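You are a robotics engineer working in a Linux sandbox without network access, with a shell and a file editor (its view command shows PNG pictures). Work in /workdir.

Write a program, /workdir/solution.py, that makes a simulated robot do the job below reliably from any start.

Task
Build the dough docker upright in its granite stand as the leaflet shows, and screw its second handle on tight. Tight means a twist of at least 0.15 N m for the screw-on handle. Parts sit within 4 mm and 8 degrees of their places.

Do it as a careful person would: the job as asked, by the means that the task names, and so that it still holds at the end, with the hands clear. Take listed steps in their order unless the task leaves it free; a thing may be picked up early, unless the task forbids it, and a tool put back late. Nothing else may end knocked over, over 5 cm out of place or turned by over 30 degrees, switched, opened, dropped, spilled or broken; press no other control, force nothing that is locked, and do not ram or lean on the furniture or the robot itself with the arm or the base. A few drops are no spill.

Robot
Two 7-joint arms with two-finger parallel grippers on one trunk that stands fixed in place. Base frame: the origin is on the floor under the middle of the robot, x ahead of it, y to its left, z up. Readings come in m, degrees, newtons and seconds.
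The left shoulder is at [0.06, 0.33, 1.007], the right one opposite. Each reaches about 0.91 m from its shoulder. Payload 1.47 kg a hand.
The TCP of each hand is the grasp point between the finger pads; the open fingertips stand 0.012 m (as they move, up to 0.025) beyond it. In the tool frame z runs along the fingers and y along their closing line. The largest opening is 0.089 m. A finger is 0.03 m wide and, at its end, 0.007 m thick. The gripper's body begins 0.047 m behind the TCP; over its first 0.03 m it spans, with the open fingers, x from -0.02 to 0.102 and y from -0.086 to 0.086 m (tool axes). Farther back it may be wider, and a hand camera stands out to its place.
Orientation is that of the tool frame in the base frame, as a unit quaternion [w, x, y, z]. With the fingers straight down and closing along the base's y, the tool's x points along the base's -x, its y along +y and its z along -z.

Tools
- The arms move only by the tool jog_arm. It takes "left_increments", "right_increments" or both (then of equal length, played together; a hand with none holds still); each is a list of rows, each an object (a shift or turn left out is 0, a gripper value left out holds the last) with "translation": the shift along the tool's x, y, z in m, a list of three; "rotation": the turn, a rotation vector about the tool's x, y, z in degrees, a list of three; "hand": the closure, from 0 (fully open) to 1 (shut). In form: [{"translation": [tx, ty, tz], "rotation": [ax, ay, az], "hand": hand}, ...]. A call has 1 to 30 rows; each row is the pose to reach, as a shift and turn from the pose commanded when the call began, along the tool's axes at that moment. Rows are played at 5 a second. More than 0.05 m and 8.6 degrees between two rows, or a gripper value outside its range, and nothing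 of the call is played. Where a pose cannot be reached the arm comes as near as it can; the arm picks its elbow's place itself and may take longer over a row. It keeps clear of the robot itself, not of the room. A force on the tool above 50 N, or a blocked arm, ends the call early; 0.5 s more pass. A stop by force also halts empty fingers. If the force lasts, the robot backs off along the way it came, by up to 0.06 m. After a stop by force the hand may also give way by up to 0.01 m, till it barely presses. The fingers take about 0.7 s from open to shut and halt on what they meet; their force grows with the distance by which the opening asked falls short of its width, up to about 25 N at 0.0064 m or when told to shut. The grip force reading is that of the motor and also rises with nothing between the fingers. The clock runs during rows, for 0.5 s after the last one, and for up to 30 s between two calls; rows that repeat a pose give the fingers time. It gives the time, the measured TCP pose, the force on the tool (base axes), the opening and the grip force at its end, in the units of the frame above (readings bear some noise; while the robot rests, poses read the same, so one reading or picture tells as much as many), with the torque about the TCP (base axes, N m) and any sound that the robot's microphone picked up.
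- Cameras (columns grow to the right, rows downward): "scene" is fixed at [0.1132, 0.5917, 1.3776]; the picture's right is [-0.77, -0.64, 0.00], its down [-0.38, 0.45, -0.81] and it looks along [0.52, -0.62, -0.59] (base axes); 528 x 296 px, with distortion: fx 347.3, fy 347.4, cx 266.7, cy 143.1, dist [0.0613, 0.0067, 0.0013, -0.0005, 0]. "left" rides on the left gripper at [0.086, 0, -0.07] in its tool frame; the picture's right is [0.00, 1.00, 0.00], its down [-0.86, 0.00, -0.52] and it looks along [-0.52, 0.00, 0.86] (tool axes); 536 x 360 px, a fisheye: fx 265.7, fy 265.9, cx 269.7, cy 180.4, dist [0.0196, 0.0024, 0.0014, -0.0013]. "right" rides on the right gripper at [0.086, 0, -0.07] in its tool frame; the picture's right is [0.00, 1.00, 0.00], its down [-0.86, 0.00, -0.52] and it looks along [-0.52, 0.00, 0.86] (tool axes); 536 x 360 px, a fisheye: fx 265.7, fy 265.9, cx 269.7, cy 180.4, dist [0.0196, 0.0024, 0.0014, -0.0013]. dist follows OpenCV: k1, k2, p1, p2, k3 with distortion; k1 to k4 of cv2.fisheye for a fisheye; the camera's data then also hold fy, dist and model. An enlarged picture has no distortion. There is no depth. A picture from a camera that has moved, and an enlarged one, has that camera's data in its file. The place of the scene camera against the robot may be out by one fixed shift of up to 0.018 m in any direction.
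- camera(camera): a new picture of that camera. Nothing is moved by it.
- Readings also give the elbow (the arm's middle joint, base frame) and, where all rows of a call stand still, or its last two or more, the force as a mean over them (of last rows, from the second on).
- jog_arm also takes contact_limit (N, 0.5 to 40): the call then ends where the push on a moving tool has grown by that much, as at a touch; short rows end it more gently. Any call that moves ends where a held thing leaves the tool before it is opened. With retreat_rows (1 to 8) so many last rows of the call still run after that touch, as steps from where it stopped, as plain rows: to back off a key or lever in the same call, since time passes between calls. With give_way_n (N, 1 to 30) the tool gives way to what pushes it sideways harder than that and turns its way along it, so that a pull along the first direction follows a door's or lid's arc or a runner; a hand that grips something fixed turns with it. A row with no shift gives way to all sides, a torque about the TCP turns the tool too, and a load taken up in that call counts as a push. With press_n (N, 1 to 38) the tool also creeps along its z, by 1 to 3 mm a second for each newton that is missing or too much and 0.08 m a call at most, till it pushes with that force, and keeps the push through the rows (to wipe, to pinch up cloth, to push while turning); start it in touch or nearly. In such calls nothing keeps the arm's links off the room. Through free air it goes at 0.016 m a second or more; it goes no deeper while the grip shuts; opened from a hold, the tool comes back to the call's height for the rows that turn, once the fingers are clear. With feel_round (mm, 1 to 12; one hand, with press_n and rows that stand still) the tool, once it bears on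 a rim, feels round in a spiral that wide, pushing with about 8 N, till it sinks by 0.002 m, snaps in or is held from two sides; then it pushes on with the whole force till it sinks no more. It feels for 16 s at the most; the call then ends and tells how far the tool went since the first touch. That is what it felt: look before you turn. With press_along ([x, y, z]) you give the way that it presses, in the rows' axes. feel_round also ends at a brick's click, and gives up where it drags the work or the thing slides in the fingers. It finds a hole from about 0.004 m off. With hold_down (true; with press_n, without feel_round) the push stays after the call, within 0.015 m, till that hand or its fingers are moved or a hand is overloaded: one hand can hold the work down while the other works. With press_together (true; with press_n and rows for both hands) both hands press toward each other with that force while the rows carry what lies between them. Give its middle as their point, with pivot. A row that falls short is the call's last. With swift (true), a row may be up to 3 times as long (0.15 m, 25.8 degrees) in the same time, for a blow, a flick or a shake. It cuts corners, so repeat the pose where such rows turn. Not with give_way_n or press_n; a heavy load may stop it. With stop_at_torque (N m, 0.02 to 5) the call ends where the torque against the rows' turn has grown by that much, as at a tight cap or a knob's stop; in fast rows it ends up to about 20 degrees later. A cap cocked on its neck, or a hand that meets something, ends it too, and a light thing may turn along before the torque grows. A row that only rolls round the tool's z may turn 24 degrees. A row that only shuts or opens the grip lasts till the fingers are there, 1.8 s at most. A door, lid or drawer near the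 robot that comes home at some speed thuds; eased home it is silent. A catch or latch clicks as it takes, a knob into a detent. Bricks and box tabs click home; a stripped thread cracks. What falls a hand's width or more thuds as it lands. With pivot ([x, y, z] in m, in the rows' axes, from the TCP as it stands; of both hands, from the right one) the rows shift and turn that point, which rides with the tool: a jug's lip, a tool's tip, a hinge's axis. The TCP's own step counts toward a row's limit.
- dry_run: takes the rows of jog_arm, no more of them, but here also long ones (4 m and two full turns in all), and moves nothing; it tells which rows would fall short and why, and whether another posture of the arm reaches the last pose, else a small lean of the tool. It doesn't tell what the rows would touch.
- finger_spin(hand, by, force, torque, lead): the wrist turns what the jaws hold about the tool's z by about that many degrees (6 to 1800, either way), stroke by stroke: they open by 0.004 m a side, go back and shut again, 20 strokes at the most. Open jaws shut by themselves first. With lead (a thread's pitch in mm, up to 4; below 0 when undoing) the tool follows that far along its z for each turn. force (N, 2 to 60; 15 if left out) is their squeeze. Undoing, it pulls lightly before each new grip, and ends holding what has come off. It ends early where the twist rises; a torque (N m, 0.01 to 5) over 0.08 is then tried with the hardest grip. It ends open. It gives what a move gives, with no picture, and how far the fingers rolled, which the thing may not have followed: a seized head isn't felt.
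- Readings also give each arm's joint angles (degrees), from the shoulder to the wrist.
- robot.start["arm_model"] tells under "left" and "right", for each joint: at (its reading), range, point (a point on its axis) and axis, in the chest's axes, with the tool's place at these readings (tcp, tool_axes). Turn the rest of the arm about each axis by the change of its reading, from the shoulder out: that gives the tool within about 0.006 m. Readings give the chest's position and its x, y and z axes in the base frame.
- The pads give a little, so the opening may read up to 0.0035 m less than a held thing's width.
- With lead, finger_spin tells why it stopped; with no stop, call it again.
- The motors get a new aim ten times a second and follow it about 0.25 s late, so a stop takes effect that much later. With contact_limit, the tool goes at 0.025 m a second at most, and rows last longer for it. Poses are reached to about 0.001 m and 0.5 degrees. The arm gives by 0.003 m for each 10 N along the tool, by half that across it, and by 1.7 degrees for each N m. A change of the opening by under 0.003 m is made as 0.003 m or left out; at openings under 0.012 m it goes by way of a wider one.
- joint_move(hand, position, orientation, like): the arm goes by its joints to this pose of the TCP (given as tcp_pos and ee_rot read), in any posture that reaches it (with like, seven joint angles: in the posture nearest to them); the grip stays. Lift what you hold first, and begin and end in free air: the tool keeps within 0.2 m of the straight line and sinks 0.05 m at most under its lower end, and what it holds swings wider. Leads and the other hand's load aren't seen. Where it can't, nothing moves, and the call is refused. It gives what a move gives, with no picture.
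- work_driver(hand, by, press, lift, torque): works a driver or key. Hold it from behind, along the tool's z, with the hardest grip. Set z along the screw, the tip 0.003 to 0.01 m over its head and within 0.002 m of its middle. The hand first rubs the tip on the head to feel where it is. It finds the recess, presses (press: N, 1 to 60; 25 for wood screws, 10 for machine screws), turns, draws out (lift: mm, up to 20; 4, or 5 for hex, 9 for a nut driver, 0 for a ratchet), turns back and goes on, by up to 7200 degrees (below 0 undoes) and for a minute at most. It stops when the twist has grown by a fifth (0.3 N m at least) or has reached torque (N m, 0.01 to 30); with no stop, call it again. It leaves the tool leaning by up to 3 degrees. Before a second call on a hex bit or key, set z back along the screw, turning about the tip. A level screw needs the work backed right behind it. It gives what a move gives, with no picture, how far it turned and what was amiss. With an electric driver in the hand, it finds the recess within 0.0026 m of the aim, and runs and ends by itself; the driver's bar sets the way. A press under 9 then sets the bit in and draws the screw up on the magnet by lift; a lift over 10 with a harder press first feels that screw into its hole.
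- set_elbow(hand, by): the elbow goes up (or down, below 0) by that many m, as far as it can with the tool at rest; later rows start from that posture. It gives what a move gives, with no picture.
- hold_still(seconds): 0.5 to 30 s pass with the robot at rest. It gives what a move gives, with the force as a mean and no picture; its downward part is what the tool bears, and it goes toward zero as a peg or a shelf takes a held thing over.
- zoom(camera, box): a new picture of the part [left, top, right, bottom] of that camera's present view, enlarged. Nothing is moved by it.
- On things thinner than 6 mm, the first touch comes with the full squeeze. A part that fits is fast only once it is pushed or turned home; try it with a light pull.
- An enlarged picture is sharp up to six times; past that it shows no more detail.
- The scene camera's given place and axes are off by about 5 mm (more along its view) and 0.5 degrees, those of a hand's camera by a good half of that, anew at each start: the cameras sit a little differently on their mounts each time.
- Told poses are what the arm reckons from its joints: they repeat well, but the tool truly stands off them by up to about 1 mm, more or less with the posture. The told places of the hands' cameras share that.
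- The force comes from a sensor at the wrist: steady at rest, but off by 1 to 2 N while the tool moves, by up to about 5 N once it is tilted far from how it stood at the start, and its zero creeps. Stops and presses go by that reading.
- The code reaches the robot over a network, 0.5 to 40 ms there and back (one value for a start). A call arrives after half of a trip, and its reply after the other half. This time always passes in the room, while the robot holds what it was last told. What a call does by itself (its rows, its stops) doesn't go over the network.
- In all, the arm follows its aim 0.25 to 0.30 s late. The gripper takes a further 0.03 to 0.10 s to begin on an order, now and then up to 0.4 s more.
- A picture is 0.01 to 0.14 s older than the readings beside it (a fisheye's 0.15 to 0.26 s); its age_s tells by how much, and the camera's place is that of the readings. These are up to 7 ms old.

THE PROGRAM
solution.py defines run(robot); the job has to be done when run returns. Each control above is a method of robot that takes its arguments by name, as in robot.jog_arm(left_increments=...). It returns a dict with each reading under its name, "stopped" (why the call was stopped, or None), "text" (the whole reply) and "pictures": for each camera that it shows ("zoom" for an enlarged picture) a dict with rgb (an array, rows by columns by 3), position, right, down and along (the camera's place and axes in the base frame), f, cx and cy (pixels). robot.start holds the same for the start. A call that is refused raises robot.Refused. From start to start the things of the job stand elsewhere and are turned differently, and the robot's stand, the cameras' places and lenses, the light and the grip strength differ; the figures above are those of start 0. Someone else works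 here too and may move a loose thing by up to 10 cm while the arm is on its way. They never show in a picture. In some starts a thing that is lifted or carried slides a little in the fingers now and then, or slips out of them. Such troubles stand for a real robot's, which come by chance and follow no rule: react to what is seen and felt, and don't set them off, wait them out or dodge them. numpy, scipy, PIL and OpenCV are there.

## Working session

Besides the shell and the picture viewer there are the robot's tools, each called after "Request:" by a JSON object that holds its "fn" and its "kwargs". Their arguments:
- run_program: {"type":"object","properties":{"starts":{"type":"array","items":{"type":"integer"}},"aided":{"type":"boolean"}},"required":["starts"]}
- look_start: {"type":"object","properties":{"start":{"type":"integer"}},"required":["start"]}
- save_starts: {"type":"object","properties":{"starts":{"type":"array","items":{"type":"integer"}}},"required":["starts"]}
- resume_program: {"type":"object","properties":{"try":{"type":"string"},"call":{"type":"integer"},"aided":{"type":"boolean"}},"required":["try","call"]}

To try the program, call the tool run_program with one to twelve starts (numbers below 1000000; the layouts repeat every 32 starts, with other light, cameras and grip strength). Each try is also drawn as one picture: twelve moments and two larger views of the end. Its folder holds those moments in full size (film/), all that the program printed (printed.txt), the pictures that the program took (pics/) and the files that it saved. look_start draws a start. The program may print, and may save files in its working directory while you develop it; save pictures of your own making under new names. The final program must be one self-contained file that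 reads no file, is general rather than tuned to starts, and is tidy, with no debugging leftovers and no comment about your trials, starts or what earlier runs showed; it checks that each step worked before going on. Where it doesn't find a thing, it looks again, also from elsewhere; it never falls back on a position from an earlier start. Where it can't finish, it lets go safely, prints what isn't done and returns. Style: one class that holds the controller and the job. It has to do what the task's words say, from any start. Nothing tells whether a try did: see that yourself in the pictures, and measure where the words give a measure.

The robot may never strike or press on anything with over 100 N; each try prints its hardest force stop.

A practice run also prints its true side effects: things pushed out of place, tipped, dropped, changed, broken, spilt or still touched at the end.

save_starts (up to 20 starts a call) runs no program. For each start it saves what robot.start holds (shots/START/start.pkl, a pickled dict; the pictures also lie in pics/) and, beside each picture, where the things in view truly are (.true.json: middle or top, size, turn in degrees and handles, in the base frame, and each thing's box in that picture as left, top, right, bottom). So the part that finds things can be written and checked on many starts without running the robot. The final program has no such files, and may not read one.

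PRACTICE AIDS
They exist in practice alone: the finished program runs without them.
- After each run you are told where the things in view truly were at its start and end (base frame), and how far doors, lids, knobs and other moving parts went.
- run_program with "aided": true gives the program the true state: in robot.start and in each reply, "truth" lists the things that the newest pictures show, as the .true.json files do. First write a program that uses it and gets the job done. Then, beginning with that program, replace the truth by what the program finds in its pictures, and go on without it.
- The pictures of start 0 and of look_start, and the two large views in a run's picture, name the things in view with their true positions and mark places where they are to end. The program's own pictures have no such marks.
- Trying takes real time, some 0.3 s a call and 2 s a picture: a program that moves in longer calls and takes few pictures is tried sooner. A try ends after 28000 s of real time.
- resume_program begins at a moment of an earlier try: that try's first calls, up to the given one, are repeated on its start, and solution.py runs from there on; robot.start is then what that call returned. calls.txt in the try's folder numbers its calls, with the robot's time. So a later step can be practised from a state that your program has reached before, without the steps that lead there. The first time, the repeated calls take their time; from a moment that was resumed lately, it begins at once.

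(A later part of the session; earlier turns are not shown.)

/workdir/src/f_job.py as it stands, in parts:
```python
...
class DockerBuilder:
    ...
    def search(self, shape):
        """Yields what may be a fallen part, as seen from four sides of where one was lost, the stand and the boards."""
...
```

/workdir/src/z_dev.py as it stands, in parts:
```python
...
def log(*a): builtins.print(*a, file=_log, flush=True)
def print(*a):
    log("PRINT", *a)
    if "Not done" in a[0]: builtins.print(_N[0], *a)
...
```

```bash
cd /workdir; for s in 30 62 94 57 60 50; do echo "== $s"; grep -E "PRINT|> plan_pick [a-z]+.* cost|> plan_delivery|STOP|REFUSED|thud|sound" runs/033_start$s/log.txt | cut -c1-190; done
```

```text
== 30
  > plan_pick axle w 0.026 right cost 3.64 tilt 120 at [-0.0172 -0.      0.0421] cpu 4.4
  > plan_delivery final False cost 0.89 place [0.5601 0.0011 0.756 ] q [ 31.  33.  -0. 104.  46.  37. -95.] cpu 0.7
49 jog_arm r {'contact_limit': 2.5, 'n': 12} t 104.1 [0.5603, 0.0426, 0.7725] q [26, 38, 6, 104, 49, 31, -100] w 0.0258 F [-0.1, 0.3, -0.4] Tz -0.01 STOP stopped in row 12 (right hand): the 
  > plan_pick axle w 0.026 left cost 3.64 tilt 70 at [-0.0224  0.      0.0441] cpu 14.4
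PRINT axle: it has gone from its place
  > plan_pick axle w 0.01 right cost 3.32 tilt 85 at [-0.0197  0.      0.1067] cpu 3.0
  > plan_delivery final True cost 1.23 place [ 0.6206 -0.092   0.748 ] q [ 67.  55.  -0.  75. -69. 106. 134.] cpu 0.2
93 joint_move REFUSED joint_move was refused: it found no way there; nothing moved
100 jog_arm r {'contact_limit': 9, 'n': 13} t 239.5 [0.6078, -0.0778, 0.8898] q [54, 46, -8, 92, -76, 87, 138] w 0.0099 F [-0.6, -0.1, -0.9] Tz 0.04 STOP stopped in row 6 (right hand): the f
PRINT axle: it didn't go in
  > plan_delivery final True cost 1.56 place [ 0.6202 -0.0917  0.748 ] q [ 68.  46.  -0.  90. -71. 100. 138.] cpu 0.2
106 jog_arm r {'contact_limit': 9, 'n': 13} t 249.6 [0.6081, -0.0807, 0.89] q [55, 42, -9, 100, -82, 82, 140] w 0.0099 F [-0.3, -0.2, -0.4] Tz 0.05 STOP stopped in row 6 (right hand): the fo
PRINT axle: it didn't go in
  > plan_delivery final True cost 1.24 place [ 0.6209 -0.0918  0.748 ] q [ 65.  64.  -0.  57. -67. 112. 127.] cpu 0.2
112 jog_arm r {'contact_limit': 9, 'n': 13} t 261.4 [0.6096, -0.075, 0.8569] q [51, 54, -4, 82, -73, 93, 137] w 0.0099 F [1.0, 0.5, -0.4] Tz 0.0 STOP stopped in row 13 (right hand): the forc
  > plan_pick screw-on handle w 0.026 right cost 2.60 tilt 70 at [-0.0186  0.      0.0518] cpu 3.4
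  > plan_delivery final False cost 0.67 place [0.5556 0.0146 0.754 ] q [ 45.  29.   0. 105. -29.  44.  95.] cpu 0.7
  > plan_delivery final False cost 0.67 place [0.5556 0.0146 0.754 ] q [ 45.  29.   0. 105. -29.  44.  95.] cpu 0.7
135 jog_arm r {'contact_limit': 2.5, 'n': 12} t 307.6 [0.51, 0.0401, 0.7727] q [47, 34, -2, 106, -32, 38, 100] w 0.0258 F [0.5, 0.0, -0.5] Tz 0.03 STOP stopped in row 12 (right hand): the fo
  > plan_pick screw-on handle w 0.026 right cost 2.62 tilt 60 at [-0.0172  0.      0.0669] cpu 14.9
  > plan_delivery final False cost 0.59 place [0.5201 0.0351 0.74  ] q [ 46.  27.  -0. 141.  19. -49.  -4.] cpu 0.5
  > plan_delivery final False cost 0.59 place [0.5201 0.0351 0.74  ] q [ 46.  27.  -0. 141.  19. -49.  -4.] cpu 0.5
157 jog_arm r {'contact_limit': 2.5, 'n': 16} t 365.0 [0.5069, 0.0262, 0.8106] q [44, 37, 1, 138, 16, -54, -2] w 0.0258 F [-0.6, 1.1, -0.7] Tz -0.14 STOP stopped in row 16 (right hand): the 
  > plan_pick screw-on handle w 0.026 left cost 0.27 tilt 20 at [-0.003   0.      0.0653] cpu 3.3
  > plan_delivery final True cost 0.12 place [ 0.6205 -0.0914  0.9585] q [ 43.  25.  -0.  78. -14.  62.  44.] cpu 0.4
== 62
  > plan_pick axle w 0.026 right cost 3.80 tilt 110 at [-0.0186 -0.      0.0132] cpu 3.9
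  > plan_delivery final False cost 0.79 place [0.7031 0.0058 0.756 ] q [ 26.  52.   0.  70.  17.  42. -45.] cpu 0.7
49 jog_arm r {'contact_limit': 2.5, 'n': 12} t 105.2 [0.7095, 0.0164, 0.7739] q [25, 55, 1, 72, 19, 36, -48] w 0.026 F [-0.1, -0.1, -0.4] Tz -0.01 STOP stopped in row 12 (right hand): the fo
  > plan_pick axle w 0.01 left cost 2.33 tilt 75 at [-0.0185  0.005   0.1101] cpu 1.8
  > plan_delivery final True cost 0.80 place [ 0.6212 -0.0923  0.748 ] q [ 72.  48.  -0.  80. -73.  87. 129.] cpu 0.3
69 jog_arm l {'contact_limit': 9, 'n': 13} t 143.3 [0.6054, -0.0997, 0.8882] q [61, 50, -7, 80, -79, 71, 127] w 0.01 F [0.4, 0.8, -1.3] Tz 0.0 STOP stopped in row 7 (left hand): the force on
PRINT axle: it didn't go in
  > plan_delivery final True cost 0.77 place [ 0.6209 -0.0929  0.748 ] q [ 72.  58.  -0.  63. -70.  93. 124.] cpu 0.2
75 jog_arm l {'contact_limit': 9, 'n': 13} t 154.0 [0.6071, -0.1022, 0.8892] q [60, 55, -5, 71, -75, 78, 124] w 0.01 F [0.0, 0.5, -1.6] Tz -0.01 STOP stopped in row 7 (left hand): the force 
PRINT axle: it didn't go in
  > plan_delivery final True cost 0.96 place [ 0.6214 -0.0931  0.748 ] q [ 72.  40.   0.  93. -78.  81. 132.] cpu 0.2
  > plan_pick screw-on handle w 0.026 right cost 2.60 tilt 70 at [-0.0186  0.      0.0518] cpu 4.4
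  > plan_delivery final False cost 0.67 place [0.5556 0.0148 0.754 ] q [ 45.  29.   0. 105. -29.  44.  95.] cpu 0.8
  > plan_delivery final False cost 0.67 place [0.5556 0.0148 0.754 ] q [ 45.  29.   0. 105. -29.  44.  95.] cpu 0.7
104 jog_arm r {'contact_limit': 2.5, 'n': 12} t 212.7 [0.5106, 0.0413, 0.774] q [47, 34, -3, 106, -33, 39, 101] w 0.026 F [0.0, -0.3, -0.1] Tz 0.02 STOP stopped in row 12 (right hand): the f
  > plan_pick screw-on handle w 0.026 right cost 2.63 tilt 60 at [-0.0172  0.      0.0669] cpu 16.7
  > plan_delivery final False cost 0.58 place [0.5201 0.0353 0.74  ] q [ 46.  27.  -0. 141.  19. -49.  -4.] cpu 0.5
  > plan_delivery final False cost 0.58 place [0.5201 0.0353 0.74  ] q [ 46.  27.  -0. 141.  19. -49.  -4.] cpu 0.5
127 jog_arm r {'contact_limit': 2.5, 'n': 16} t 274.8 [0.5054, 0.0272, 0.8069] q [45, 38, 1, 137, 17, -55, -2] w 0.026 F [0.0, 0.8, 1.1] Tz -0.12 STOP stopped in row 16 (right hand): the for
  > plan_pick screw-on handle w 0.026 left cost 0.29 tilt 20 at [-0.003   0.      0.0653] cpu 2.3
142 jog_arm l {'n': 2} t 302.7 [0.5122, 0.0308, 0.8652] q [40, 17, -1, 116, -27, 43, 88] w 0.0127 F [0.1, 0.5, 0.0] Tz 0.0 STOP stopped in row 2 (left hand): the held thing left the tool; th
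PRINT handle: it left the fingers
  > plan_pick screw-on handle w 0.07 right cost 3.00 tilt 90 at [-0.0084 -0.      0.035 ] cpu 14.5
  > plan_delivery final False cost 0.52 place [ 0.5405 -0.0003  0.754 ] q [38. 33. -0. 99.  0. 48.  8.] cpu 0.7
  > plan_delivery final False cost 0.52 place [ 0.5405 -0.0003  0.754 ] q [38. 33. -0. 99.  0. 48.  8.] cpu 0.6
183 jog_arm r {'contact_limit': 2.5, 'n': 12} t 408.4 [0.5245, 0.0306, 0.7628] q [37, 38, 1, 99, -3, 43, 9] w 0.0705 F [0.2, 0.1, -0.1] Tz 0.0 STOP stopped in row 12 (right hand): the force 
  > plan_pick screw-on handle w 0.026 right cost 2.76 tilt 60 at [-0.0172  0.      0.0549] cpu 8.9
  > plan_delivery final False cost 0.56 place [0.52   0.0352 0.74  ] q [ 46.  30.  -0. 140.  18. -51.  -3.] cpu 0.4
  > plan_delivery final False cost 0.56 place [0.52   0.0352 0.74  ] q [ 46.  30.  -0. 140.  18. -51.  -3.] cpu 0.3
206 jog_arm r {'contact_limit': 2.5, 'n': 16} t 457.9 [0.5067, 0.0271, 0.7973] q [45, 40, 1, 136, 17, -55, -2] w 0.026 F [0.0, 0.9, 1.5] Tz -0.13 STOP stopped in row 16 (right hand): the for
  > plan_pick screw-on handle w 0.026 left cost 0.39 tilt 20 at [-0.003   0.      0.0653] cpu 1.4
  > plan_delivery final True cost 0.12 place [ 0.6211 -0.0923  0.9585] q [ 43.  25.  -0.  78. -14.  62.  44.] cpu 0.4
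== 94
  > plan_pick axle w 0.026 right cost 3.65 tilt 120 at [-0.0172 -0.      0.0421] cpu 4.3
PRINT axle: it has gone from its place
  > plan_pick axle w 0.026 right cost 4.03 tilt 120 at [-0.0172 -0.      0.0261] cpu 2.8
  > plan_delivery final False cost 0.85 place [0.5206 0.0004 0.756 ] q [ 32.  26.   0. 114.  50.  33. -99.] cpu 0.8
76 jog_arm r {'contact_limit': 2.5, 'n': 12} t 182.0 [0.5215, 0.026, 0.7712] q [26, 32, 6, 113, 56, 29, -107] w 0.026 F [0.0, 0.2, 0.1] Tz 0.0 STOP stopped in row 12 (right hand): the force 
  > plan_pick axle w 0.01 left cost 2.31 tilt 65 at [-0.0209 -0.0056  0.1151] cpu 1.3
  > plan_delivery final True cost 0.05 place [ 0.6215 -0.0921  0.748 ] q [ 41.  20.  -0. 148.   8. -53.  -2.] cpu 0.2
91 joint_move REFUSED joint_move was refused: it found no way there; nothing moved
93 joint_move REFUSED joint_move was refused: it found no way there; nothing moved
  > plan_pick screw-on handle w 0.026 right cost 2.64 tilt 70 at [-0.0186  0.      0.0518] cpu 4.8
  > plan_delivery final False cost 0.64 place [0.5561 0.0139 0.754 ] q [ 45.  29.   0. 105. -29.  44.  95.] cpu 0.6
  > plan_delivery final False cost 0.64 place [0.5561 0.0139 0.754 ] q [ 45.  29.   0. 105. -29.  44.  95.] cpu 0.7
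123 jog_arm r {'contact_limit': 2.5, 'n': 12} t 270.8 [0.5122, 0.0398, 0.7724] q [46, 34, -2, 105, -30, 39, 98] w 0.026 F [-0.3, 0.3, 0.4] Tz -0.03 STOP stopped in row 12 (right hand): the f
  > plan_pick screw-on handle w 0.026 right cost 2.59 tilt 60 at [-0.0172  0.      0.0669] cpu 15.3
  > plan_delivery final False cost 0.55 place [0.5206 0.0344 0.74  ] q [ 46.  27.  -0. 141.  19. -49.  -4.] cpu 0.6
  > plan_delivery final False cost 0.55 place [0.5206 0.0344 0.74  ] q [ 46.  27.  -0. 141.  19. -49.  -4.] cpu 0.5
146 jog_arm r {'contact_limit': 2.5, 'n': 16} t 328.4 [0.5077, 0.0265, 0.81] q [44, 37, 1, 137, 17, -53, -3] w 0.026 F [-0.1, 1.0, 0.0] Tz -0.06 STOP stopped in row 16 (right hand): the forc
  > plan_pick screw-on handle w 0.026 left cost 0.27 tilt 20 at [-0.003   0.      0.0653] cpu 3.2
  > plan_delivery final True cost 0.12 place [ 0.6204 -0.0915  0.9585] q [ 43.  25.  -0.  78. -14.  62.  44.] cpu 0.5
== 57
  > plan_pick axle w 0.01 right cost 2.07 tilt 85 at [-0.0085 -0.0023  0.1058] cpu 3.5
  > plan_delivery final True cost 1.25 place [ 0.6472 -0.0631  0.748 ] q [ 66.  48.  -0.  86. -75.  98. 136.] cpu 0.2
49 jog_arm r {'contact_limit': 9, 'n': 13} t 98.7 [0.6421, -0.0589, 0.8841] q [53, 46, -8, 93, -84, 78, 138] w 0.0095 F [-0.6, -0.2, -1.7] Tz 0.1 STOP stopped in row 7 (right hand): the forc
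PRINT axle: it didn't go in
  > plan_delivery final True cost 1.65 place [ 0.6467 -0.0632  0.748 ] q [ 66.  39.   0. 101. -79.  91. 140.] cpu 0.2
55 jog_arm r {'contact_limit': 9, 'n': 13} t 108.2 [0.6432, -0.0601, 0.8859] q [52, 42, -9, 100, -90, 73, 141] w 0.0095 F [-1.6, -0.4, -1.2] Tz 0.08 STOP stopped in row 7 (right hand): the f
PRINT axle: it didn't go in
  > plan_delivery final True cost 1.71 place [ 0.6474 -0.0636  0.748 ] q [ 65.  54.  -0.  74. -72. 101. 132.] cpu 0.2
61 jog_arm r {'contact_limit': 9, 'n': 13} t 118.8 [0.6424, -0.0583, 0.8849] q [53, 50, -9, 86, -78, 83, 134] w 0.0095 F [-0.5, -1.5, 0.1] Tz 0.11 STOP stopped in row 8 (right hand): the for
PRINT axle: it didn't go in
  > plan_delivery final True cost 2.58 place [ 0.6473 -0.0639  0.748 ] q [ 65.  33.  -0. 112. -83.  86. 144.] cpu 0.2
67 jog_arm r {'contact_limit': 9, 'n': 13} t 129.6 [0.6427, -0.0593, 0.8875] q [51, 38, -8, 105, -97, 69, 144] w 0.0095 F [-0.7, -0.7, -1.9] Tz 0.14 STOP stopped in row 7 (right hand): the f
PRINT axle: it didn't go in
  > plan_delivery final True cost 1.39 place [ 0.647  -0.0633  0.748 ] q [ 64.  66.  -0.  54. -70. 108. 124.] cpu 0.2
73 jog_arm r {'contact_limit': 9, 'n': 13} t 140.5 [0.642, -0.0588, 0.8856] q [52, 55, -7, 77, -74, 89, 132] w 0.0095 F [0.4, -0.1, -0.3] Tz 0.12 STOP stopped in row 7 (right hand): the forc
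PRINT axle: it didn't go in
  > plan_delivery final True cost 2.68 place [ 0.6468 -0.0632  0.748 ] q [ -15.   24.   -0.  125.   92.   80. -149.] cpu 0.2
80 jog_arm r {'contact_limit': 9, 'n': 13} t 156.5 [0.6434, -0.0704, 0.8868] q [-2, 34, 9, 112, 108, 65, -150] w 0.0095 F [1.5, -0.3, -0.3] Tz -0.01 STOP stopped in row 7 (right hand): the f
PRINT axle: it didn't go in
  > plan_delivery final False cost 2.09 place [0.7205 0.1464 0.748 ] q [  22.   67.   -0.   53.   97.   65. -120.] cpu 0.8
86 jog_arm r {'contact_limit': 2.5, 'n': 14} t 168.0 [0.7199, 0.1399, 0.8555] q [20, 74, 4, 48, 94, 64, -122] w 0.0095 F [-0.2, -1.1, 0.4] Tz -0.04 STOP stopped in row 14 (right hand): the f
  > plan_pick axle w 0.01 right cost 0.45 tilt 35 at [-0.0049  0.0013  0.1922] cpu 1.1
  > plan_delivery final True cost 0.21 place [ 0.6465 -0.0636  0.748 ] q [   7.   42.    0.   59.   34.   89. -107.] cpu 0.2
107 jog_arm r {'contact_limit': 9, 'n': 13} t 205.8 [0.6487, -0.0691, 0.9697] q [10, 39, 3, 67, 34, 81, -105] w 0.0099 F [0.3, -0.6, 0.1] Tz -0.01 STOP stopped in row 8 (right hand): the for
PRINT axle: it didn't go in
  > plan_delivery final True cost 0.38 place [ 0.6464 -0.0642  0.748 ] q [ 42.  46.  -0.  52. -34.  93. 108.] cpu 0.2
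114 jog_arm r {'contact_limit': 9, 'n': 13} t 218.6 [0.6471, -0.061, 0.9722] q [38, 41, -2, 64, -33, 84, 106] w 0.0099 F [-0.3, 0.0, -1.3] Tz 0.02 STOP stopped in row 7 (right hand): the for
PRINT axle: it didn't go in
  > plan_delivery final True cost 0.89 place [ 0.6477 -0.064   0.748 ] q [   6.   36.    0.   68.   35.   83. -105.] cpu 0.2
121 jog_arm r {'contact_limit': 9, 'n': 13} t 233.1 [0.6478, -0.0695, 0.9697] q [10, 34, 3, 75, 35, 75, -103] w 0.0099 F [0.1, -0.4, 0.3] Tz 0.01 STOP stopped in row 8 (right hand): the forc
PRINT axle: it didn't go in
  > plan_delivery final True cost 0.42 place [ 0.6464 -0.0642  0.748 ] q [ 43.  39.  -0.  64. -35.  86. 106.] cpu 0.2
128 jog_arm r {'contact_limit': 9, 'n': 13} t 247.8 [0.6473, -0.0594, 0.9719] q [38, 38, -2, 69, -35, 80, 103] w 0.0099 F [0.1, 0.2, -1.6] Tz -0.02 STOP stopped in row 7 (right hand): the fo
PRINT axle: it didn't go in
  > plan_delivery final True cost 1.59 place [ 0.6478 -0.0636  0.748 ] q [   7.   31.   -0.   78.   37.   76. -102.] cpu 0.2
135 jog_arm r {'contact_limit': 9, 'n': 13} t 263.2 [0.6479, -0.0681, 0.9714] q [11, 31, 2, 80, 38, 70, -99] w 0.0099 F [-0.6, -0.8, -0.2] Tz 0.01 STOP stopped in row 8 (right hand): the for
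PRINT axle: it didn't go in
  > plan_delivery final True cost 2.04 place [ 0.6464 -0.0638  0.748 ] q [ 43.  33.  -0.  73. -37.  79. 104.] cpu 0.2
142 jog_arm r {'contact_limit': 9, 'n': 13} t 278.0 [0.6455, -0.0585, 0.9721] q [38, 34, -1, 76, -38, 74, 101] w 0.0099 F [-0.6, -0.5, 0.1] Tz -0.01 STOP stopped in row 7 (right hand): the f
PRINT axle: it didn't go in
  > plan_delivery final True cost 0.69 place [ 0.6469 -0.0634  0.748 ] q [   7.   26.   -0.   86.   39.   70. -100.] cpu 0.2
149 jog_arm r {'contact_limit': 9, 'n': 13} t 293.3 [0.6482, -0.0681, 0.9724] q [10, 28, 4, 85, 38, 64, -95] w 0.0099 F [-0.5, -0.7, 0.6] Tz -0.01 STOP stopped in row 7 (right hand): the for
PRINT axle: it didn't go in
  > plan_delivery final False cost 0.81 place [ 0.5205 -0.1736  0.74  ] q [  7.  -9.   0. 131.  45.  48. -90.] cpu 0.6
155 jog_arm r {'contact_limit': 2.5, 'n': 16} t 305.7 [0.5197, -0.1766, 0.9331] q [8, -4, 0, 135, 52, 42, -98] w 0.0099 F [-0.3, -0.5, 0.2] Tz -0.01 STOP stopped in row 16 (right hand): the 
  > plan_pick axle w 0.01 right cost 0.38 tilt 25 at [-0.0036 -0.001   0.193 ] cpu 1.3
  > plan_delivery final True cost 0.08 place [ 0.6461 -0.0641  0.748 ] q [ 19.  10.   0. 109.  19.  41. -44.] cpu 0.2
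  > plan_pick screw-on handle w 0.026 right cost 2.20 tilt 40 at [-0.0127  0.      0.0722] cpu 4.0
  > plan_delivery final True cost 0.31 place [ 0.6467 -0.0639  0.9585] q [  6.  27.  -0.  76.  41.  79. -98.] cpu 0.4
== 60
  > plan_pick axle w 0.01 right cost 2.50 tilt 85 at [-0.0143  0.0038  0.1063] cpu 4.2
  > plan_delivery final True cost 1.27 place [0.6125 0.0513 0.748 ] q [  -6.   45.    0.   92.   79.   93. -138.] cpu 0.2
49 jog_arm r {'contact_limit': 9, 'n': 13} t 102.6 [0.6136, 0.038, 0.8846] q [8, 46, 8, 92, 89, 74, -138] w 0.0096 F [-0.6, -1.8, -0.5] Tz -0.21 STOP stopped in row 7 (right hand): the force
PRINT axle: it didn't go in
  > plan_delivery final True cost 1.41 place [0.6122 0.05   0.748 ] q [  -5.   51.    0.   80.   75.   97. -133.] cpu 0.2
68 jog_arm r {'contact_limit': 3, 'n': 7} t 151.8 [0.9074, -0.2403, 0.7909] q [6, 75, -2, 45, 87, 23, -98] w 0.0 F [0.5, -2.5, 0.7] Tz 0.24 STOP stopped in row 6 (right hand): the force on t
PRINT handle: no hand could take it where it lay
  > plan_pick screw-on handle w 0.07 right cost 4.40 tilt 86 at [-0.0133 -0.0111  0.0364] cpu 2.8
  > plan_delivery final False cost 0.84 place [ 0.5246 -0.1334  0.754 ] q [ 8. 36.  0. 97. 40. 69. 46.] cpu 0.6
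  > plan_delivery final False cost 0.84 place [ 0.5246 -0.1334  0.754 ] q [ 8. 36.  0. 97. 40. 69. 46.] cpu 0.6
110 jog_arm r {'contact_limit': 2.5, 'n': 12} t 258.9 [0.5618, -0.1267, 0.7684] q [7, 41, 2, 97, 40, 65, 44] w 0.0699 F [-1.8, -0.3, 0.9] Tz -0.15 STOP stopped in row 12 (right hand): the fo
  > plan_pick screw-on handle w 0.026 right cost 2.87 tilt 70 at [-0.0186  0.      0.0638] cpu 11.5
  > plan_delivery final False cost 1.29 place [ 0.6801 -0.0729  0.74  ] q [ 17.  43.   0. 123. -15. -56.   4.] cpu 0.5
  > plan_delivery final False cost 1.29 place [ 0.6801 -0.0729  0.74  ] q [ 17.  43.   0. 123. -15. -56.   4.] cpu 0.6
131 jog_arm r {'contact_limit': 2.5, 'n': 16} t 305.6 [0.6634, -0.0819, 0.8053] q [16, 52, 2, 118, -14, -59, 1] w 0.026 F [0.5, -2.6, 0.0] Tz 0.32 STOP stopped in row 16 (right hand): the fo
  > plan_pick screw-on handle w 0.026 right cost 0.25 tilt 20 at [0.     0.003  0.0653] cpu 2.4
  > plan_delivery final True cost 0.07 place [0.6125 0.0512 0.9585] q [ 29.  17.   0.  90.  13.  57. -40.] cpu 0.4
== 50
  > plan_pick axle w 0.026 right cost 3.73 tilt 110 at [-0.0186 -0.      0.0292] cpu 4.2
  > plan_delivery final False cost 1.11 place [0.6063 0.1272 0.756 ] q [ 41.  53.   0.  68. -19.  45.  53.] cpu 0.7
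49 jog_arm r {'contact_limit': 2.5, 'n': 12} t 104.2 [0.6367, 0.1272, 0.7734] q [43, 56, -3, 71, -20, 38, 56] w 0.026 F [-0.1, 0.9, -0.4] Tz -0.03 STOP stopped in row 12 (right hand): the fo
  > plan_pick axle w 0.01 left cost 2.77 tilt 85 at [-0.0191  0.0051  0.1067] cpu 3.6
  > plan_delivery final True cost 1.23 place [ 0.6037 -0.0117  0.748 ] q [ 75.  57.  -0.  71. -72. 104. 131.] cpu 0.3
65 joint_move REFUSED joint_move was refused: it found no way there; nothing moved
  > plan_pick screw-on handle w 0.07 right cost 3.12 tilt 90 at [-0.0126  0.0046  0.035 ] cpu 3.1
  > plan_delivery final False cost 1.06 place [ 0.7958 -0.1333  0.754 ] q [ 13.  54.  -0.  67.  20.  47. -59.] cpu 0.7
  > plan_delivery final False cost 1.06 place [ 0.7958 -0.1333  0.754 ] q [ 13.  54.  -0.  67.  20.  47. -59.] cpu 0.7
95 jog_arm r {'contact_limit': 2.5, 'n': 12} t 195.1 [0.7642, -0.1193, 0.7664] q [12, 59, 2, 65, 20, 45, -60] w 0.0699 F [-1.6, 0.7, -0.4] Tz -0.11 STOP stopped in row 12 (right hand): the f
  > plan_pick screw-on handle w 0.026 right cost 3.38 tilt 70 at [-0.0186  0.      0.0518] cpu 6.7
  > plan_delivery final False cost 1.35 place [0.7203 0.0872 0.74  ] q [  17.   65.    0.   57.   81.   66. -117.] cpu 0.5
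  > plan_delivery final False cost 1.35 place [0.7203 0.0872 0.74  ] q [  17.   65.    0.   57.   81.   66. -117.] cpu 0.5
116 jog_arm r {'contact_limit': 2.5, 'n': 16} t 240.4 [0.7209, 0.0693, 0.7946] q [15, 73, 3, 52, 78, 64, -119] w 0.026 F [-5.6, 0.8, 0.1] Tz -0.86 STOP stopped in row 16 (right hand): the fo
  > plan_pick screw-on handle w 0.026 left cost 0.16 tilt 10 at [0.     0.0015 0.0657] cpu 2.9
  > plan_delivery final True cost 0.02 place [ 0.6046 -0.0128  0.9585] q [34. 16.  0. 88. -2. 66. 12.] cpu 0.4
```

```bash
cd /workdir; grep -E "^    |PRINT|> plan_pick" runs/033_start57/log.txt | grep -v -E "scene_in (spik|red|steel|board|wall|leaf)" | cut -c1-150 | head -90
```

```text
    best_fit open fingers [ 0.0006  0.0001 -0.0004] sup 0.87 tilt 0.1 hd 0.1 
    best_fit open fingers [-0.0016 -0.0003 -0.0007] sup 0.87 tilt 0.2 hd 0.1 
    scene_in wooden holder [ 0.7391 -0.4834  0.7627] sup 0.68 tilt 0.0 hd 0.7 
    scene_in granite stand [ 0.6472 -0.0631  0.761 ] sup 0.81 tilt 0.0 hd 35.0 ERR [0.2 0.9 0. ] T0 Y-145.0
    scene_in axle [ 0.7855 -0.627   0.8099] sup 0.66 tilt 56.5 hd -90.1 ERR [  2.5  -5.  -10.1] T46 Y-92.0
    scene_in screw-on handle [ 0.8302 -0.3464  0.7562] sup 0.75 tilt 85.3 hd 147.8 
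    cpu scene_in 62.9
    best_fit axle [ 0.783  -0.6225  0.8198] sup 0.63 tilt 47.0 hd -90.9 ERR [ 0.  -0.5 -0.2] T46 Y-92.0
    settled axle [ 0.783  -0.6224  0.8201] sup 0.60 tilt 48.0 hd -89.9 ERR [-0.  -0.4  0.1] T46 Y-92.0
  > plan_pick None cpu 0.2
  > plan_pick axle w 0.01 right cost 2.07 tilt 85 at [-0.0085 -0.0023  0.1058] cpu 3.5
    best_fit axle [ 0.7828 -0.6224  0.8197] sup 0.63 tilt 47.1 hd -91.5 ERR [-0.2 -0.4 -0.3] T46 Y-92.0
    settled axle [ 0.783  -0.6229  0.8194] sup 0.58 tilt 48.8 hd -89.2 ERR [-0.  -0.9 -0.6] T46 Y-92.0
    in_fingers axle [0.5053 0.0562 0.8991] sup 0.58 tilt 1.8 hd -55.2 ERR [-0.7  1.2  0.1] T3 Y-56.0
    level_fit granite stand [ 0.6467 -0.0632  0.761 ] sup 0.56 tilt 0.0 hd 35.5 ERR [-0.3  0.8  0. ] T0 Y-145.0
PRINT axle: it didn't go in
    in_fingers axle [0.4989 0.0344 0.8992] sup 0.73 tilt 0.5 hd -51.6 ERR [-0.1  0.4  0.2] T1 Y-48.0
    level_fit granite stand [ 0.6474 -0.0636  0.761 ] sup 0.56 tilt 0.0 hd 35.5 ERR [ 0.4  0.4 -0. ] T0 Y-145.0
PRINT axle: it didn't go in
    in_fingers axle [0.5223 0.0641 0.8993] sup 0.68 tilt 0.1 hd -57.4 ERR [0.3 0.1 0.3] T0 Y-61.0
    level_fit granite stand [ 0.6473 -0.0639  0.761 ] sup 0.57 tilt 0.0 hd 35.3 ERR [0.3 0.1 0. ] T0 Y-145.0
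PRINT axle: it didn't go in
    in_fingers axle [0.4905 0.0185 0.899 ] sup 0.65 tilt 0.3 hd -54.2 ERR [ 0.5 -0.5 -0. ] T0 Y-42.0
    level_fit granite stand [ 0.647  -0.0633  0.761 ] sup 0.55 tilt 0.0 hd 35.3 ERR [-0.   0.7 -0. ] T0 Y-145.0
PRINT axle: it didn't go in
    in_fingers axle [0.5366 0.076  0.8989] sup 0.66 tilt 0.3 hd -55.2 ERR [-0.4  0.  -0.1] T0 Y-66.0
    level_fit granite stand [ 0.6468 -0.0632  0.761 ] sup 0.58 tilt 0.0 hd 35.2 ERR [-0.2  0.8 -0. ] T0 Y-145.0
PRINT axle: it didn't go in
    in_fingers axle [ 0.581  -0.2272  0.8992] sup 0.62 tilt 0.8 hd 35.5 ERR [-0.   0.8  0.2] T1 Y54.0
    level_fit granite stand [ 0.6465 -0.0636  0.761 ] sup 0.52 tilt 0.0 hd 35.2 ERR [-0.5  0.4  0. ] T0 Y-145.0
PRINT axle: it didn't go in
    in_fingers axle [0.7201 0.1464 0.9034] sup 0.60 tilt 0.1 hd 89.7 ERR [0.1 0.4 0.4] T0 Y72.0
    best_fit axle [0.7238 0.1497 0.8511] sup 0.76 tilt 2.5 hd 67.2 ERR [ 3.8  2.7 -1.9] T0 Y72.0
    settled axle [0.7197 0.1473 0.8532] sup 0.70 tilt 0.0 hd 68.2 ERR [-0.3  0.3  0.2] T0 Y72.0
  > plan_pick axle w 0.01 right cost 0.45 tilt 35 at [-0.0049  0.0013  0.1922] cpu 1.1
    best_fit axle [0.7202 0.1472 0.8498] sup 0.67 tilt 0.2 hd 66.5 ERR [ 0.2  0.2 -3.2] T0 Y72.0
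    settled axle [0.7203 0.1472 0.8532] sup 0.61 tilt 0.0 hd 66.4 ERR [0.3 0.2 0.2] T0 Y72.0
    in_fingers axle [ 0.6663 -0.119   0.899 ] sup 0.69 tilt 0.3 hd 125.2 ERR [ 0.3 -1.   0. ] T0 Y129.0
    level_fit granite stand [ 0.6464 -0.0642  0.761 ] sup 0.86 tilt 0.0 hd 35.0 ERR [-0.6 -0.2  0. ] T0 Y-145.0
PRINT axle: it didn't go in
    in_fingers axle [ 0.6202 -0.0119  0.8997] sup 0.61 tilt 0.5 hd -54.4 ERR [-0.8  0.1 -0.3] T0 Y-45.0
    level_fit granite stand [ 0.6477 -0.064   0.761 ] sup 0.85 tilt 0.0 hd 35.0 ERR [ 0.7 -0.   0. ] T0 Y-145.0
PRINT axle: it didn't go in
    in_fingers axle [ 0.661  -0.1214  0.8993] sup 0.77 tilt 0.7 hd 125.1 ERR [ 0.  -0.4  0.3] T0 Y120.0
    level_fit granite stand [ 0.6464 -0.0642  0.761 ] sup 0.87 tilt 0.0 hd 35.1 ERR [-0.6 -0.2  0. ] T0 Y-145.0
PRINT axle: it didn't go in
    in_fingers axle [ 0.6146 -0.0138  0.8993] sup 0.58 tilt 0.2 hd -54.9 ERR [-0.4  0.2 -0.7] T0 Y-42.0
    level_fit granite stand [ 0.6478 -0.0636  0.761 ] sup 0.86 tilt 0.0 hd 35.1 ERR [0.8 0.4 0. ] T0 Y-145.0
PRINT axle: it didn't go in
    in_fingers axle [ 0.656  -0.1236  0.9002] sup 0.70 tilt 0.7 hd 124.1 ERR [ 0.  -0.6  0.2] T0 Y114.0
    level_fit granite stand [ 0.6464 -0.0638  0.761 ] sup 0.83 tilt 0.0 hd 35.0 ERR [-0.6  0.2  0. ] T0 Y-145.0
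PRINT axle: it didn't go in
    in_fingers axle [ 0.6081 -0.0148  0.8992] sup 0.54 tilt 0.4 hd -54.0 ERR [-0.9  1.2 -0.8] T0 Y-36.0
    level_fit granite stand [ 0.6469 -0.0634  0.761 ] sup 0.87 tilt 0.0 hd 35.0 ERR [-0.1  0.6  0. ] T0 Y-145.0
PRINT axle: it didn't go in
    in_fingers axle [ 0.6491 -0.1256  0.8998] sup 0.68 tilt 0.1 hd 125.0 ERR [-0.9 -0.6 -0.2] T0 Y107.0
    level_fit granite stand [ 0.6461 -0.0641  0.761 ] sup 0.83 tilt 0.0 hd 35.1 ERR [-0.9 -0.1  0. ] T0 Y-145.0
PRINT axle: it didn't go in
    in_fingers axle [ 0.5209 -0.1728  0.9036] sup 0.64 tilt 0.3 hd 59.4 ERR [-0.1  0.2 -0.4] T0 Y84.0
    best_fit axle [ 0.5223 -0.1737  0.8433] sup 0.73 tilt 0.8 hd 84.9 ERR [ 1.3 -1.7 -1.7] T0 Y84.0
    settled axle [ 0.5216 -0.1726  0.8452] sup 0.61 tilt 0.0 hd 84.5 ERR [ 0.6 -0.6  0.2] T0 Y84.0
  > plan_pick axle w 0.01 right cost 0.38 tilt 25 at [-0.0036 -0.001   0.193 ] cpu 1.3
    best_fit axle [ 0.5213 -0.1723  0.8412] sup 0.61 tilt 0.3 hd 82.7 ERR [ 0.3 -0.3 -3.8] T0 Y84.0
    settled axle [ 0.5211 -0.1723  0.8452] sup 0.53 tilt 0.0 hd 83.7 ERR [ 0.1 -0.3  0.2] T0 Y84.0
    in_fingers axle [ 0.6169 -0.0998  0.8986] sup 0.63 tilt 0.5 hd 34.9 ERR [-0.1 -0.8 -0.4] T0 Y35.0
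    level_fit granite stand [ 0.6467 -0.0639  0.761 ] sup 0.85 tilt 0.0 hd 35.0 ERR [-0.3  0.1  0. ] T0 Y-145.0
    level_fit axle [ 0.6471 -0.0641  0.8532] sup 0.66 tilt 0.0 hd 41.9 ERR [ 0.1 -0.1  0.2] T0 Y35.0
    best_fit screw-on handle [ 0.8301 -0.3466  0.7575] sup 0.75 tilt 82.8 hd 151.2 
    settled screw-on handle [ 0.83   -0.3464  0.7581] sup 0.71 tilt 82.2 hd 159.9 
  > plan_pick screw-on handle w 0.026 right cost 2.20 tilt 40 at [-0.0127  0.      0.0722] cpu 4.0
    best_fit screw-on handle [ 0.8311 -0.3464  0.7574] sup 0.76 tilt 83.9 hd 140.3 
    settled screw-on handle [ 0.8284 -0.349   0.7575] sup 0.47 tilt 83.8 hd -164.8 
```

```bash
cd /workdir; cat > tools/t46.py <<'EOF'
import glob,re
for d in sorted(glob.glob('/workdir/runs/0[23]*_start*/log.txt')):
    if int(d.split('/')[-2][:3])<22: continue
    L=open(d).read().split('\n'); out=[]; cur=None
    for i,l in enumerate(L):
        if 'in_fingers axle' in l and i+1<len(L) and 'level_fit granite' in L[i+1] and ' Y' in l and ' Y' in L[i+1]:
            y=float(l.split(' Y')[-1]); ys=float(L[i+1].split(' Y')[-1]); hd=float(re.search(r'hd (\S+)',l).group(1)); hs=float(re.search(r'hd (\S+)',L[i+1]).group(1))
            cur=((y-hd+hs-ys)+45)%90-45
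        if cur is not None and "didn't go in" in l: out.append(f'{cur:.0f}x'); cur=None
        if cur is not None and 'level_fit axle' in l: out.append(f'{cur:.0f}OK'); cur=None; break
    if out: print(d.split('/')[-2][:3]+'.'+d.split('/')[-2][9:],*out,end=' | ')
EOF
python tools/t46.py; echo; grep -c "axle: it didn't go in" runs/031_start*/printed.txt | tr '\n' ' '
```

```text
022.40 -1OK | 022.43 -1OK | 022.44 -2OK | 022.47 -0OK | 022.64 -1OK | 022.65 2OK | 022.66 -3OK | 022.67 -2OK | 022.73 -2OK | 022.74 1OK | 022.77 1OK | 022.78 -1OK | 023.43 2OK | 023.47 -0OK | 023.68 -2OK | 023.69 -1OK | 023.70 0x -11x | 023.71 0OK | 023.72 -4OK | 023.75 1OK | 023.76 -1x -0OK | 023.78 -1OK | 023.79 -2OK | 023.99 -2OK | 024.101 -1OK | 024.102 -1OK | 024.103 -0OK | 024.105 2x 8x -1OK | 024.106 -2OK | 024.109 0OK | 024.110 0OK | 024.47 0OK | 024.70 -3OK | 024.97 0OK | 024.98 -4OK | 024.99 -2OK | 027.103 0OK | 028.103 -1OK | 030.103 -0OK | 030.105 1OK | 030.109 -2OK | 030.110 -0OK | 030.16 2OK | 030.17 27x 34x 22x 40x 14x 45x 8x -1OK | 030.18 0OK | 030.19 0OK | 030.47 -0OK | 030.70 1x 7x -5x 15x -9x 22x -15x 1OK | 030.97 1OK | 030.98 -4OK | 033.30 1x 7x -4OK | 033.50 -0OK | 033.57 -0x 4x -3x 12x -11x 19x 4x 9x -5x 13x -10x 18x -18x 0OK | 033.60 -7x 0OK | 033.62 5x 13x 1OK | 033.94 1OK | 
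runs/031_start20/printed.txt:0 runs/031_start21/printed.txt:0 runs/031_start22/printed.txt:0 runs/031_start23/printed.txt:0 runs/031_start24/printed.txt:0 runs/031_start25/printed.txt:0 runs/031_start26/printed.txt:0 runs/031_start27/printed.txt:0 runs/031_start28/printed.txt:0 runs/031_start29/printed.txt:0 runs/031_start30/printed.txt:0 runs/031_start31/printed.txt:0 
```

```bash
cd /workdir; for s in 30 94; do echo == $s; grep -E "^    |PRINT|> plan_pick|zoom" runs/033_start$s/log.txt | grep -v -E "scene_in (spik|red|steel|board|wall|leaf|wood)|fingers \[" | cut -c1-150 | sed -n 5,45p; done
```

```text
== 30
    scene_in granite stand [ 0.6201 -0.0924  0.761 ] sup 0.71 tilt 0.0 hd 40.9 ERR [-0.9 -0.4  0. ] T0 Y-139.0
    scene_in axle [ 0.9433 -0.4292  0.7602] sup 0.71 tilt 86.8 hd -36.5 ERR [0.3 1.8 2.2] T87 Y93.0
    scene_in screw-on handle [ 0.8368 -0.286   0.7558] sup 0.70 tilt 90.4 hd 74.5 
    cpu scene_in 61.8
35 zoom right {'box': [159, 52, 371, 264]}
    best_fit axle [ 0.9422 -0.4298  0.7578] sup 0.69 tilt 87.8 hd 15.8 ERR [-0.8  1.2 -0.2] T87 Y93.0
    settled axle [ 0.9422 -0.4297  0.7574] sup 0.69 tilt 87.7 hd 11.1 ERR [-0.8  1.3 -0.6] T87 Y93.0
  > plan_pick None cpu 0.2
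  > plan_pick None cpu 0.9
  > plan_pick None cpu 2.3
  > plan_pick axle w 0.026 right cost 3.64 tilt 120 at [-0.0172 -0.      0.0421] cpu 4.4
38 zoom right {'box': [124, 0, 409, 284]}
    best_fit axle [ 0.9421 -0.4297  0.7575] sup 0.74 tilt 86.9 hd 0.1 ERR [-0.9  1.3 -0.5] T87 Y93.0
    settled axle [ 0.942  -0.4297  0.7582] sup 0.73 tilt 87.1 hd 1.5 ERR [-1.   1.3  0.2] T87 Y93.0
47 zoom right {'box': [84, 0, 444, 360]}
    in_fingers axle [0.561  0.1064 0.7941] sup 0.64 tilt 91.6 hd -78.1 ERR [-1.  -0.6 -2.9] T91 Y180.0
55 zoom left {'box': [154, 57, 370, 273]}
    best_fit axle [0.5564 0.1022 0.7349] sup 0.66 tilt 104.4 hd -86.1 ERR [ -5.6  -3.8 -23.1] T87 Y180.0
    settled axle [0.5564 0.1022 0.7349] sup 0.66 tilt 104.4 hd -86.1 ERR [ -5.6  -3.8 -23.1] T87 Y180.0
  > plan_pick None cpu 0.3
  > plan_pick None cpu 0.5
  > plan_pick None cpu 1.2
  > plan_pick axle w 0.026 left cost 3.64 tilt 70 at [-0.0224  0.      0.0441] cpu 14.4
58 zoom left {'box': [146, 0, 390, 244]}
    best_fit axle [0.5497 0.1069 0.7357] sup 0.13 tilt 104.1 hd -68.1 ERR [ 18.7  65.9 -22.3] T87 Y179.0
    settled axle [0.5497 0.1069 0.7357] sup 0.13 tilt 104.1 hd -68.1 ERR [ 18.7  65.9 -22.3] T87 Y179.0
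PRINT axle: it has gone from its place
    scene_in granite stand [ 0.6206 -0.092   0.761 ] sup 0.72 tilt 0.0 hd 41.0 ERR [-0.4 -0.  -0. ] T0 Y-139.0
    scene_in axle [0.5288 0.0407 0.756 ] sup 0.59 tilt 87.5 hd 98.7 ERR [-2.2 -0.3 -2. ] T87 Y179.0
    scene_in screw-on handle [ 0.8369 -0.2861  0.755 ] sup 0.66 tilt 89.6 hd -119.4 
    cpu scene_in 60.9
83 zoom left {'box': [135, 45, 374, 283]}
    best_fit axle [0.5299 0.0395 0.7487] sup 0.62 tilt 94.2 hd -93.0 ERR [-1.1 -1.5 -9.3] T87 Y179.0
    settled axle [0.5299 0.0395 0.7487] sup 0.62 tilt 94.2 hd -93.0 ERR [-1.1 -1.5 -9.3] T87 Y179.0
  > plan_pick None cpu 0.2
  > plan_pick axle w 0.01 right cost 3.32 tilt 85 at [-0.0197  0.      0.1067] cpu 3.0
87 zoom right {'box': [112, 0, 418, 306]}
    best_fit axle [0.5314 0.0396 0.7495] sup 0.51 tilt 92.2 hd -36.5 ERR [ 0.4 -1.4 -8.5] T87 Y179.0
    settled axle [0.5306 0.042  0.756 ] sup 0.43 tilt 91.9 hd -105.6 ERR [-0.4  1.  -2. ] T87 Y179.0
98 zoom right {'box': [88, 0, 448, 360]}
    in_fingers axle [0.4999 0.0467 0.8994] sup 0.57 tilt 1.2 hd -49.0 ERR [-0.1  0.7  1.4] T4 Y42.0
== 94
    scene_in granite stand [ 0.621 -0.092  0.761] sup 0.74 tilt 0.0 hd 40.8 ERR [ 0. -0. -0.] T0 Y-139.0
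    scene_in axle [ 0.9432 -0.4315  0.7573] sup 0.72 tilt 87.4 hd -36.0 ERR [ 0.2 -0.5 -0.7] T87 Y93.0
    scene_in screw-on handle [ 0.8381 -0.2871  0.7536] sup 0.73 tilt 90.4 hd -60.9 
    cpu scene_in 58.4
35 zoom right {'box': [163, 52, 370, 259]}
    best_fit axle [ 0.9424 -0.4317  0.7576] sup 0.68 tilt 87.8 hd 7.6 ERR [-0.6 -0.7 -0.4] T87 Y93.0
    settled axle [ 0.9425 -0.4317  0.7574] sup 0.69 tilt 87.6 hd 4.9 ERR [-0.5 -0.7 -0.6] T87 Y93.0
  > plan_pick None cpu 0.3
  > plan_pick None cpu 0.8
  > plan_pick None cpu 1.6
  > plan_pick axle w 0.026 right cost 3.65 tilt 120 at [-0.0172 -0.      0.0421] cpu 4.3
38 zoom right {'box': [130, 0, 407, 277]}
    best_fit axle [ 0.9377 -0.4227  0.7571] sup 0.14 tilt 88.0 hd -48.4 ERR [-25.3 -33.7  -0.9] T87 Y166.0
    settled axle [ 0.9383 -0.4168  0.7571] sup 0.13 tilt 88.0 hd 5.4 ERR [-24.7 -27.8  -0.9] T87 Y166.0
PRINT axle: it has gone from its place
    scene_in granite stand [ 0.6215 -0.0921  0.761 ] sup 0.72 tilt 0.0 hd 40.7 ERR [ 0.5 -0.1 -0. ] T0 Y-139.0
    scene_in axle [ 0.964  -0.3909  0.7515] sup 0.57 tilt 91.7 hd 147.3 ERR [ 1.  -1.9 -6.5] T87 Y166.0
    scene_in screw-on handle [ 0.8382 -0.2871  0.754 ] sup 0.72 tilt 90.5 hd 69.1 
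    cpu scene_in 60.3
62 zoom right {'box': [175, 65, 361, 251]}
    best_fit axle [ 0.9633 -0.3903  0.7578] sup 0.69 tilt 87.7 hd 8.7 ERR [ 0.3 -1.3 -0.2] T87 Y166.0
    settled axle [ 0.9634 -0.3903  0.7575] sup 0.69 tilt 87.6 hd 0.2 ERR [ 0.4 -1.3 -0.5] T87 Y166.0
  > plan_pick None cpu 0.3
  > plan_pick None cpu 0.8
  > plan_pick None cpu 2.3
  > plan_pick axle w 0.026 right cost 4.03 tilt 120 at [-0.0172 -0.      0.0261] cpu 2.8
65 zoom right {'box': [141, 0, 394, 253]}
    best_fit axle [ 0.9637 -0.3899  0.7573] sup 0.76 tilt 88.2 hd -15.7 ERR [ 0.7 -0.9 -0.7] T87 Y166.0
    settled axle [ 0.9637 -0.3899  0.7573] sup 0.76 tilt 88.0 hd -15.7 ERR [ 0.7 -0.9 -0.7] T87 Y166.0
74 zoom right {'box': [97, 0, 436, 339]}
    in_fingers axle [0.5218 0.1055 0.7944] sup 0.63 tilt 92.1 hd -88.4 ERR [ 0.8 -0.5 -3.6] T90 Y-69.0
82 zoom left {'box': [137, 38, 379, 281]}
    best_fit axle [0.5205 0.1057 0.7575] sup 0.61 tilt 87.7 hd 72.7 ERR [-0.5 -0.3 -0.5] T87 Y-90.0
    settled axle [0.5205 0.1057 0.7574] sup 0.62 tilt 87.6 hd 74.3 ERR [-0.5 -0.3 -0.6] T87 Y-90.0
  > plan_pick None cpu 0.3
  > plan_pick axle w 0.01 left cost 2.31 tilt 65 at [-0.0209 -0.0056  0.1151] cpu 1.3
85 zoom left {'box': [133, 0, 406, 273]}
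    best_fit axle [0.5204 0.1028 0.7555] sup 0.64 tilt 88.4 hd 54.8 ERR [-0.6 -3.2 -2.5] T87 Y-90.0
    settled axle [0.5207 0.1056 0.757 ] sup 0.64 tilt 88.3 hd 74.6 ERR [-0.3 -0.4 -1. ] T87 Y-90.0
98 zoom left {'box': [101, 0, 428, 326]}
    in_fingers axle [ 0.5112 -0.0168  0.9011] sup 0.61 tilt 2.2 hd -49.2 ERR [-0.8  0.2  2.1] T3 Y132.0
```

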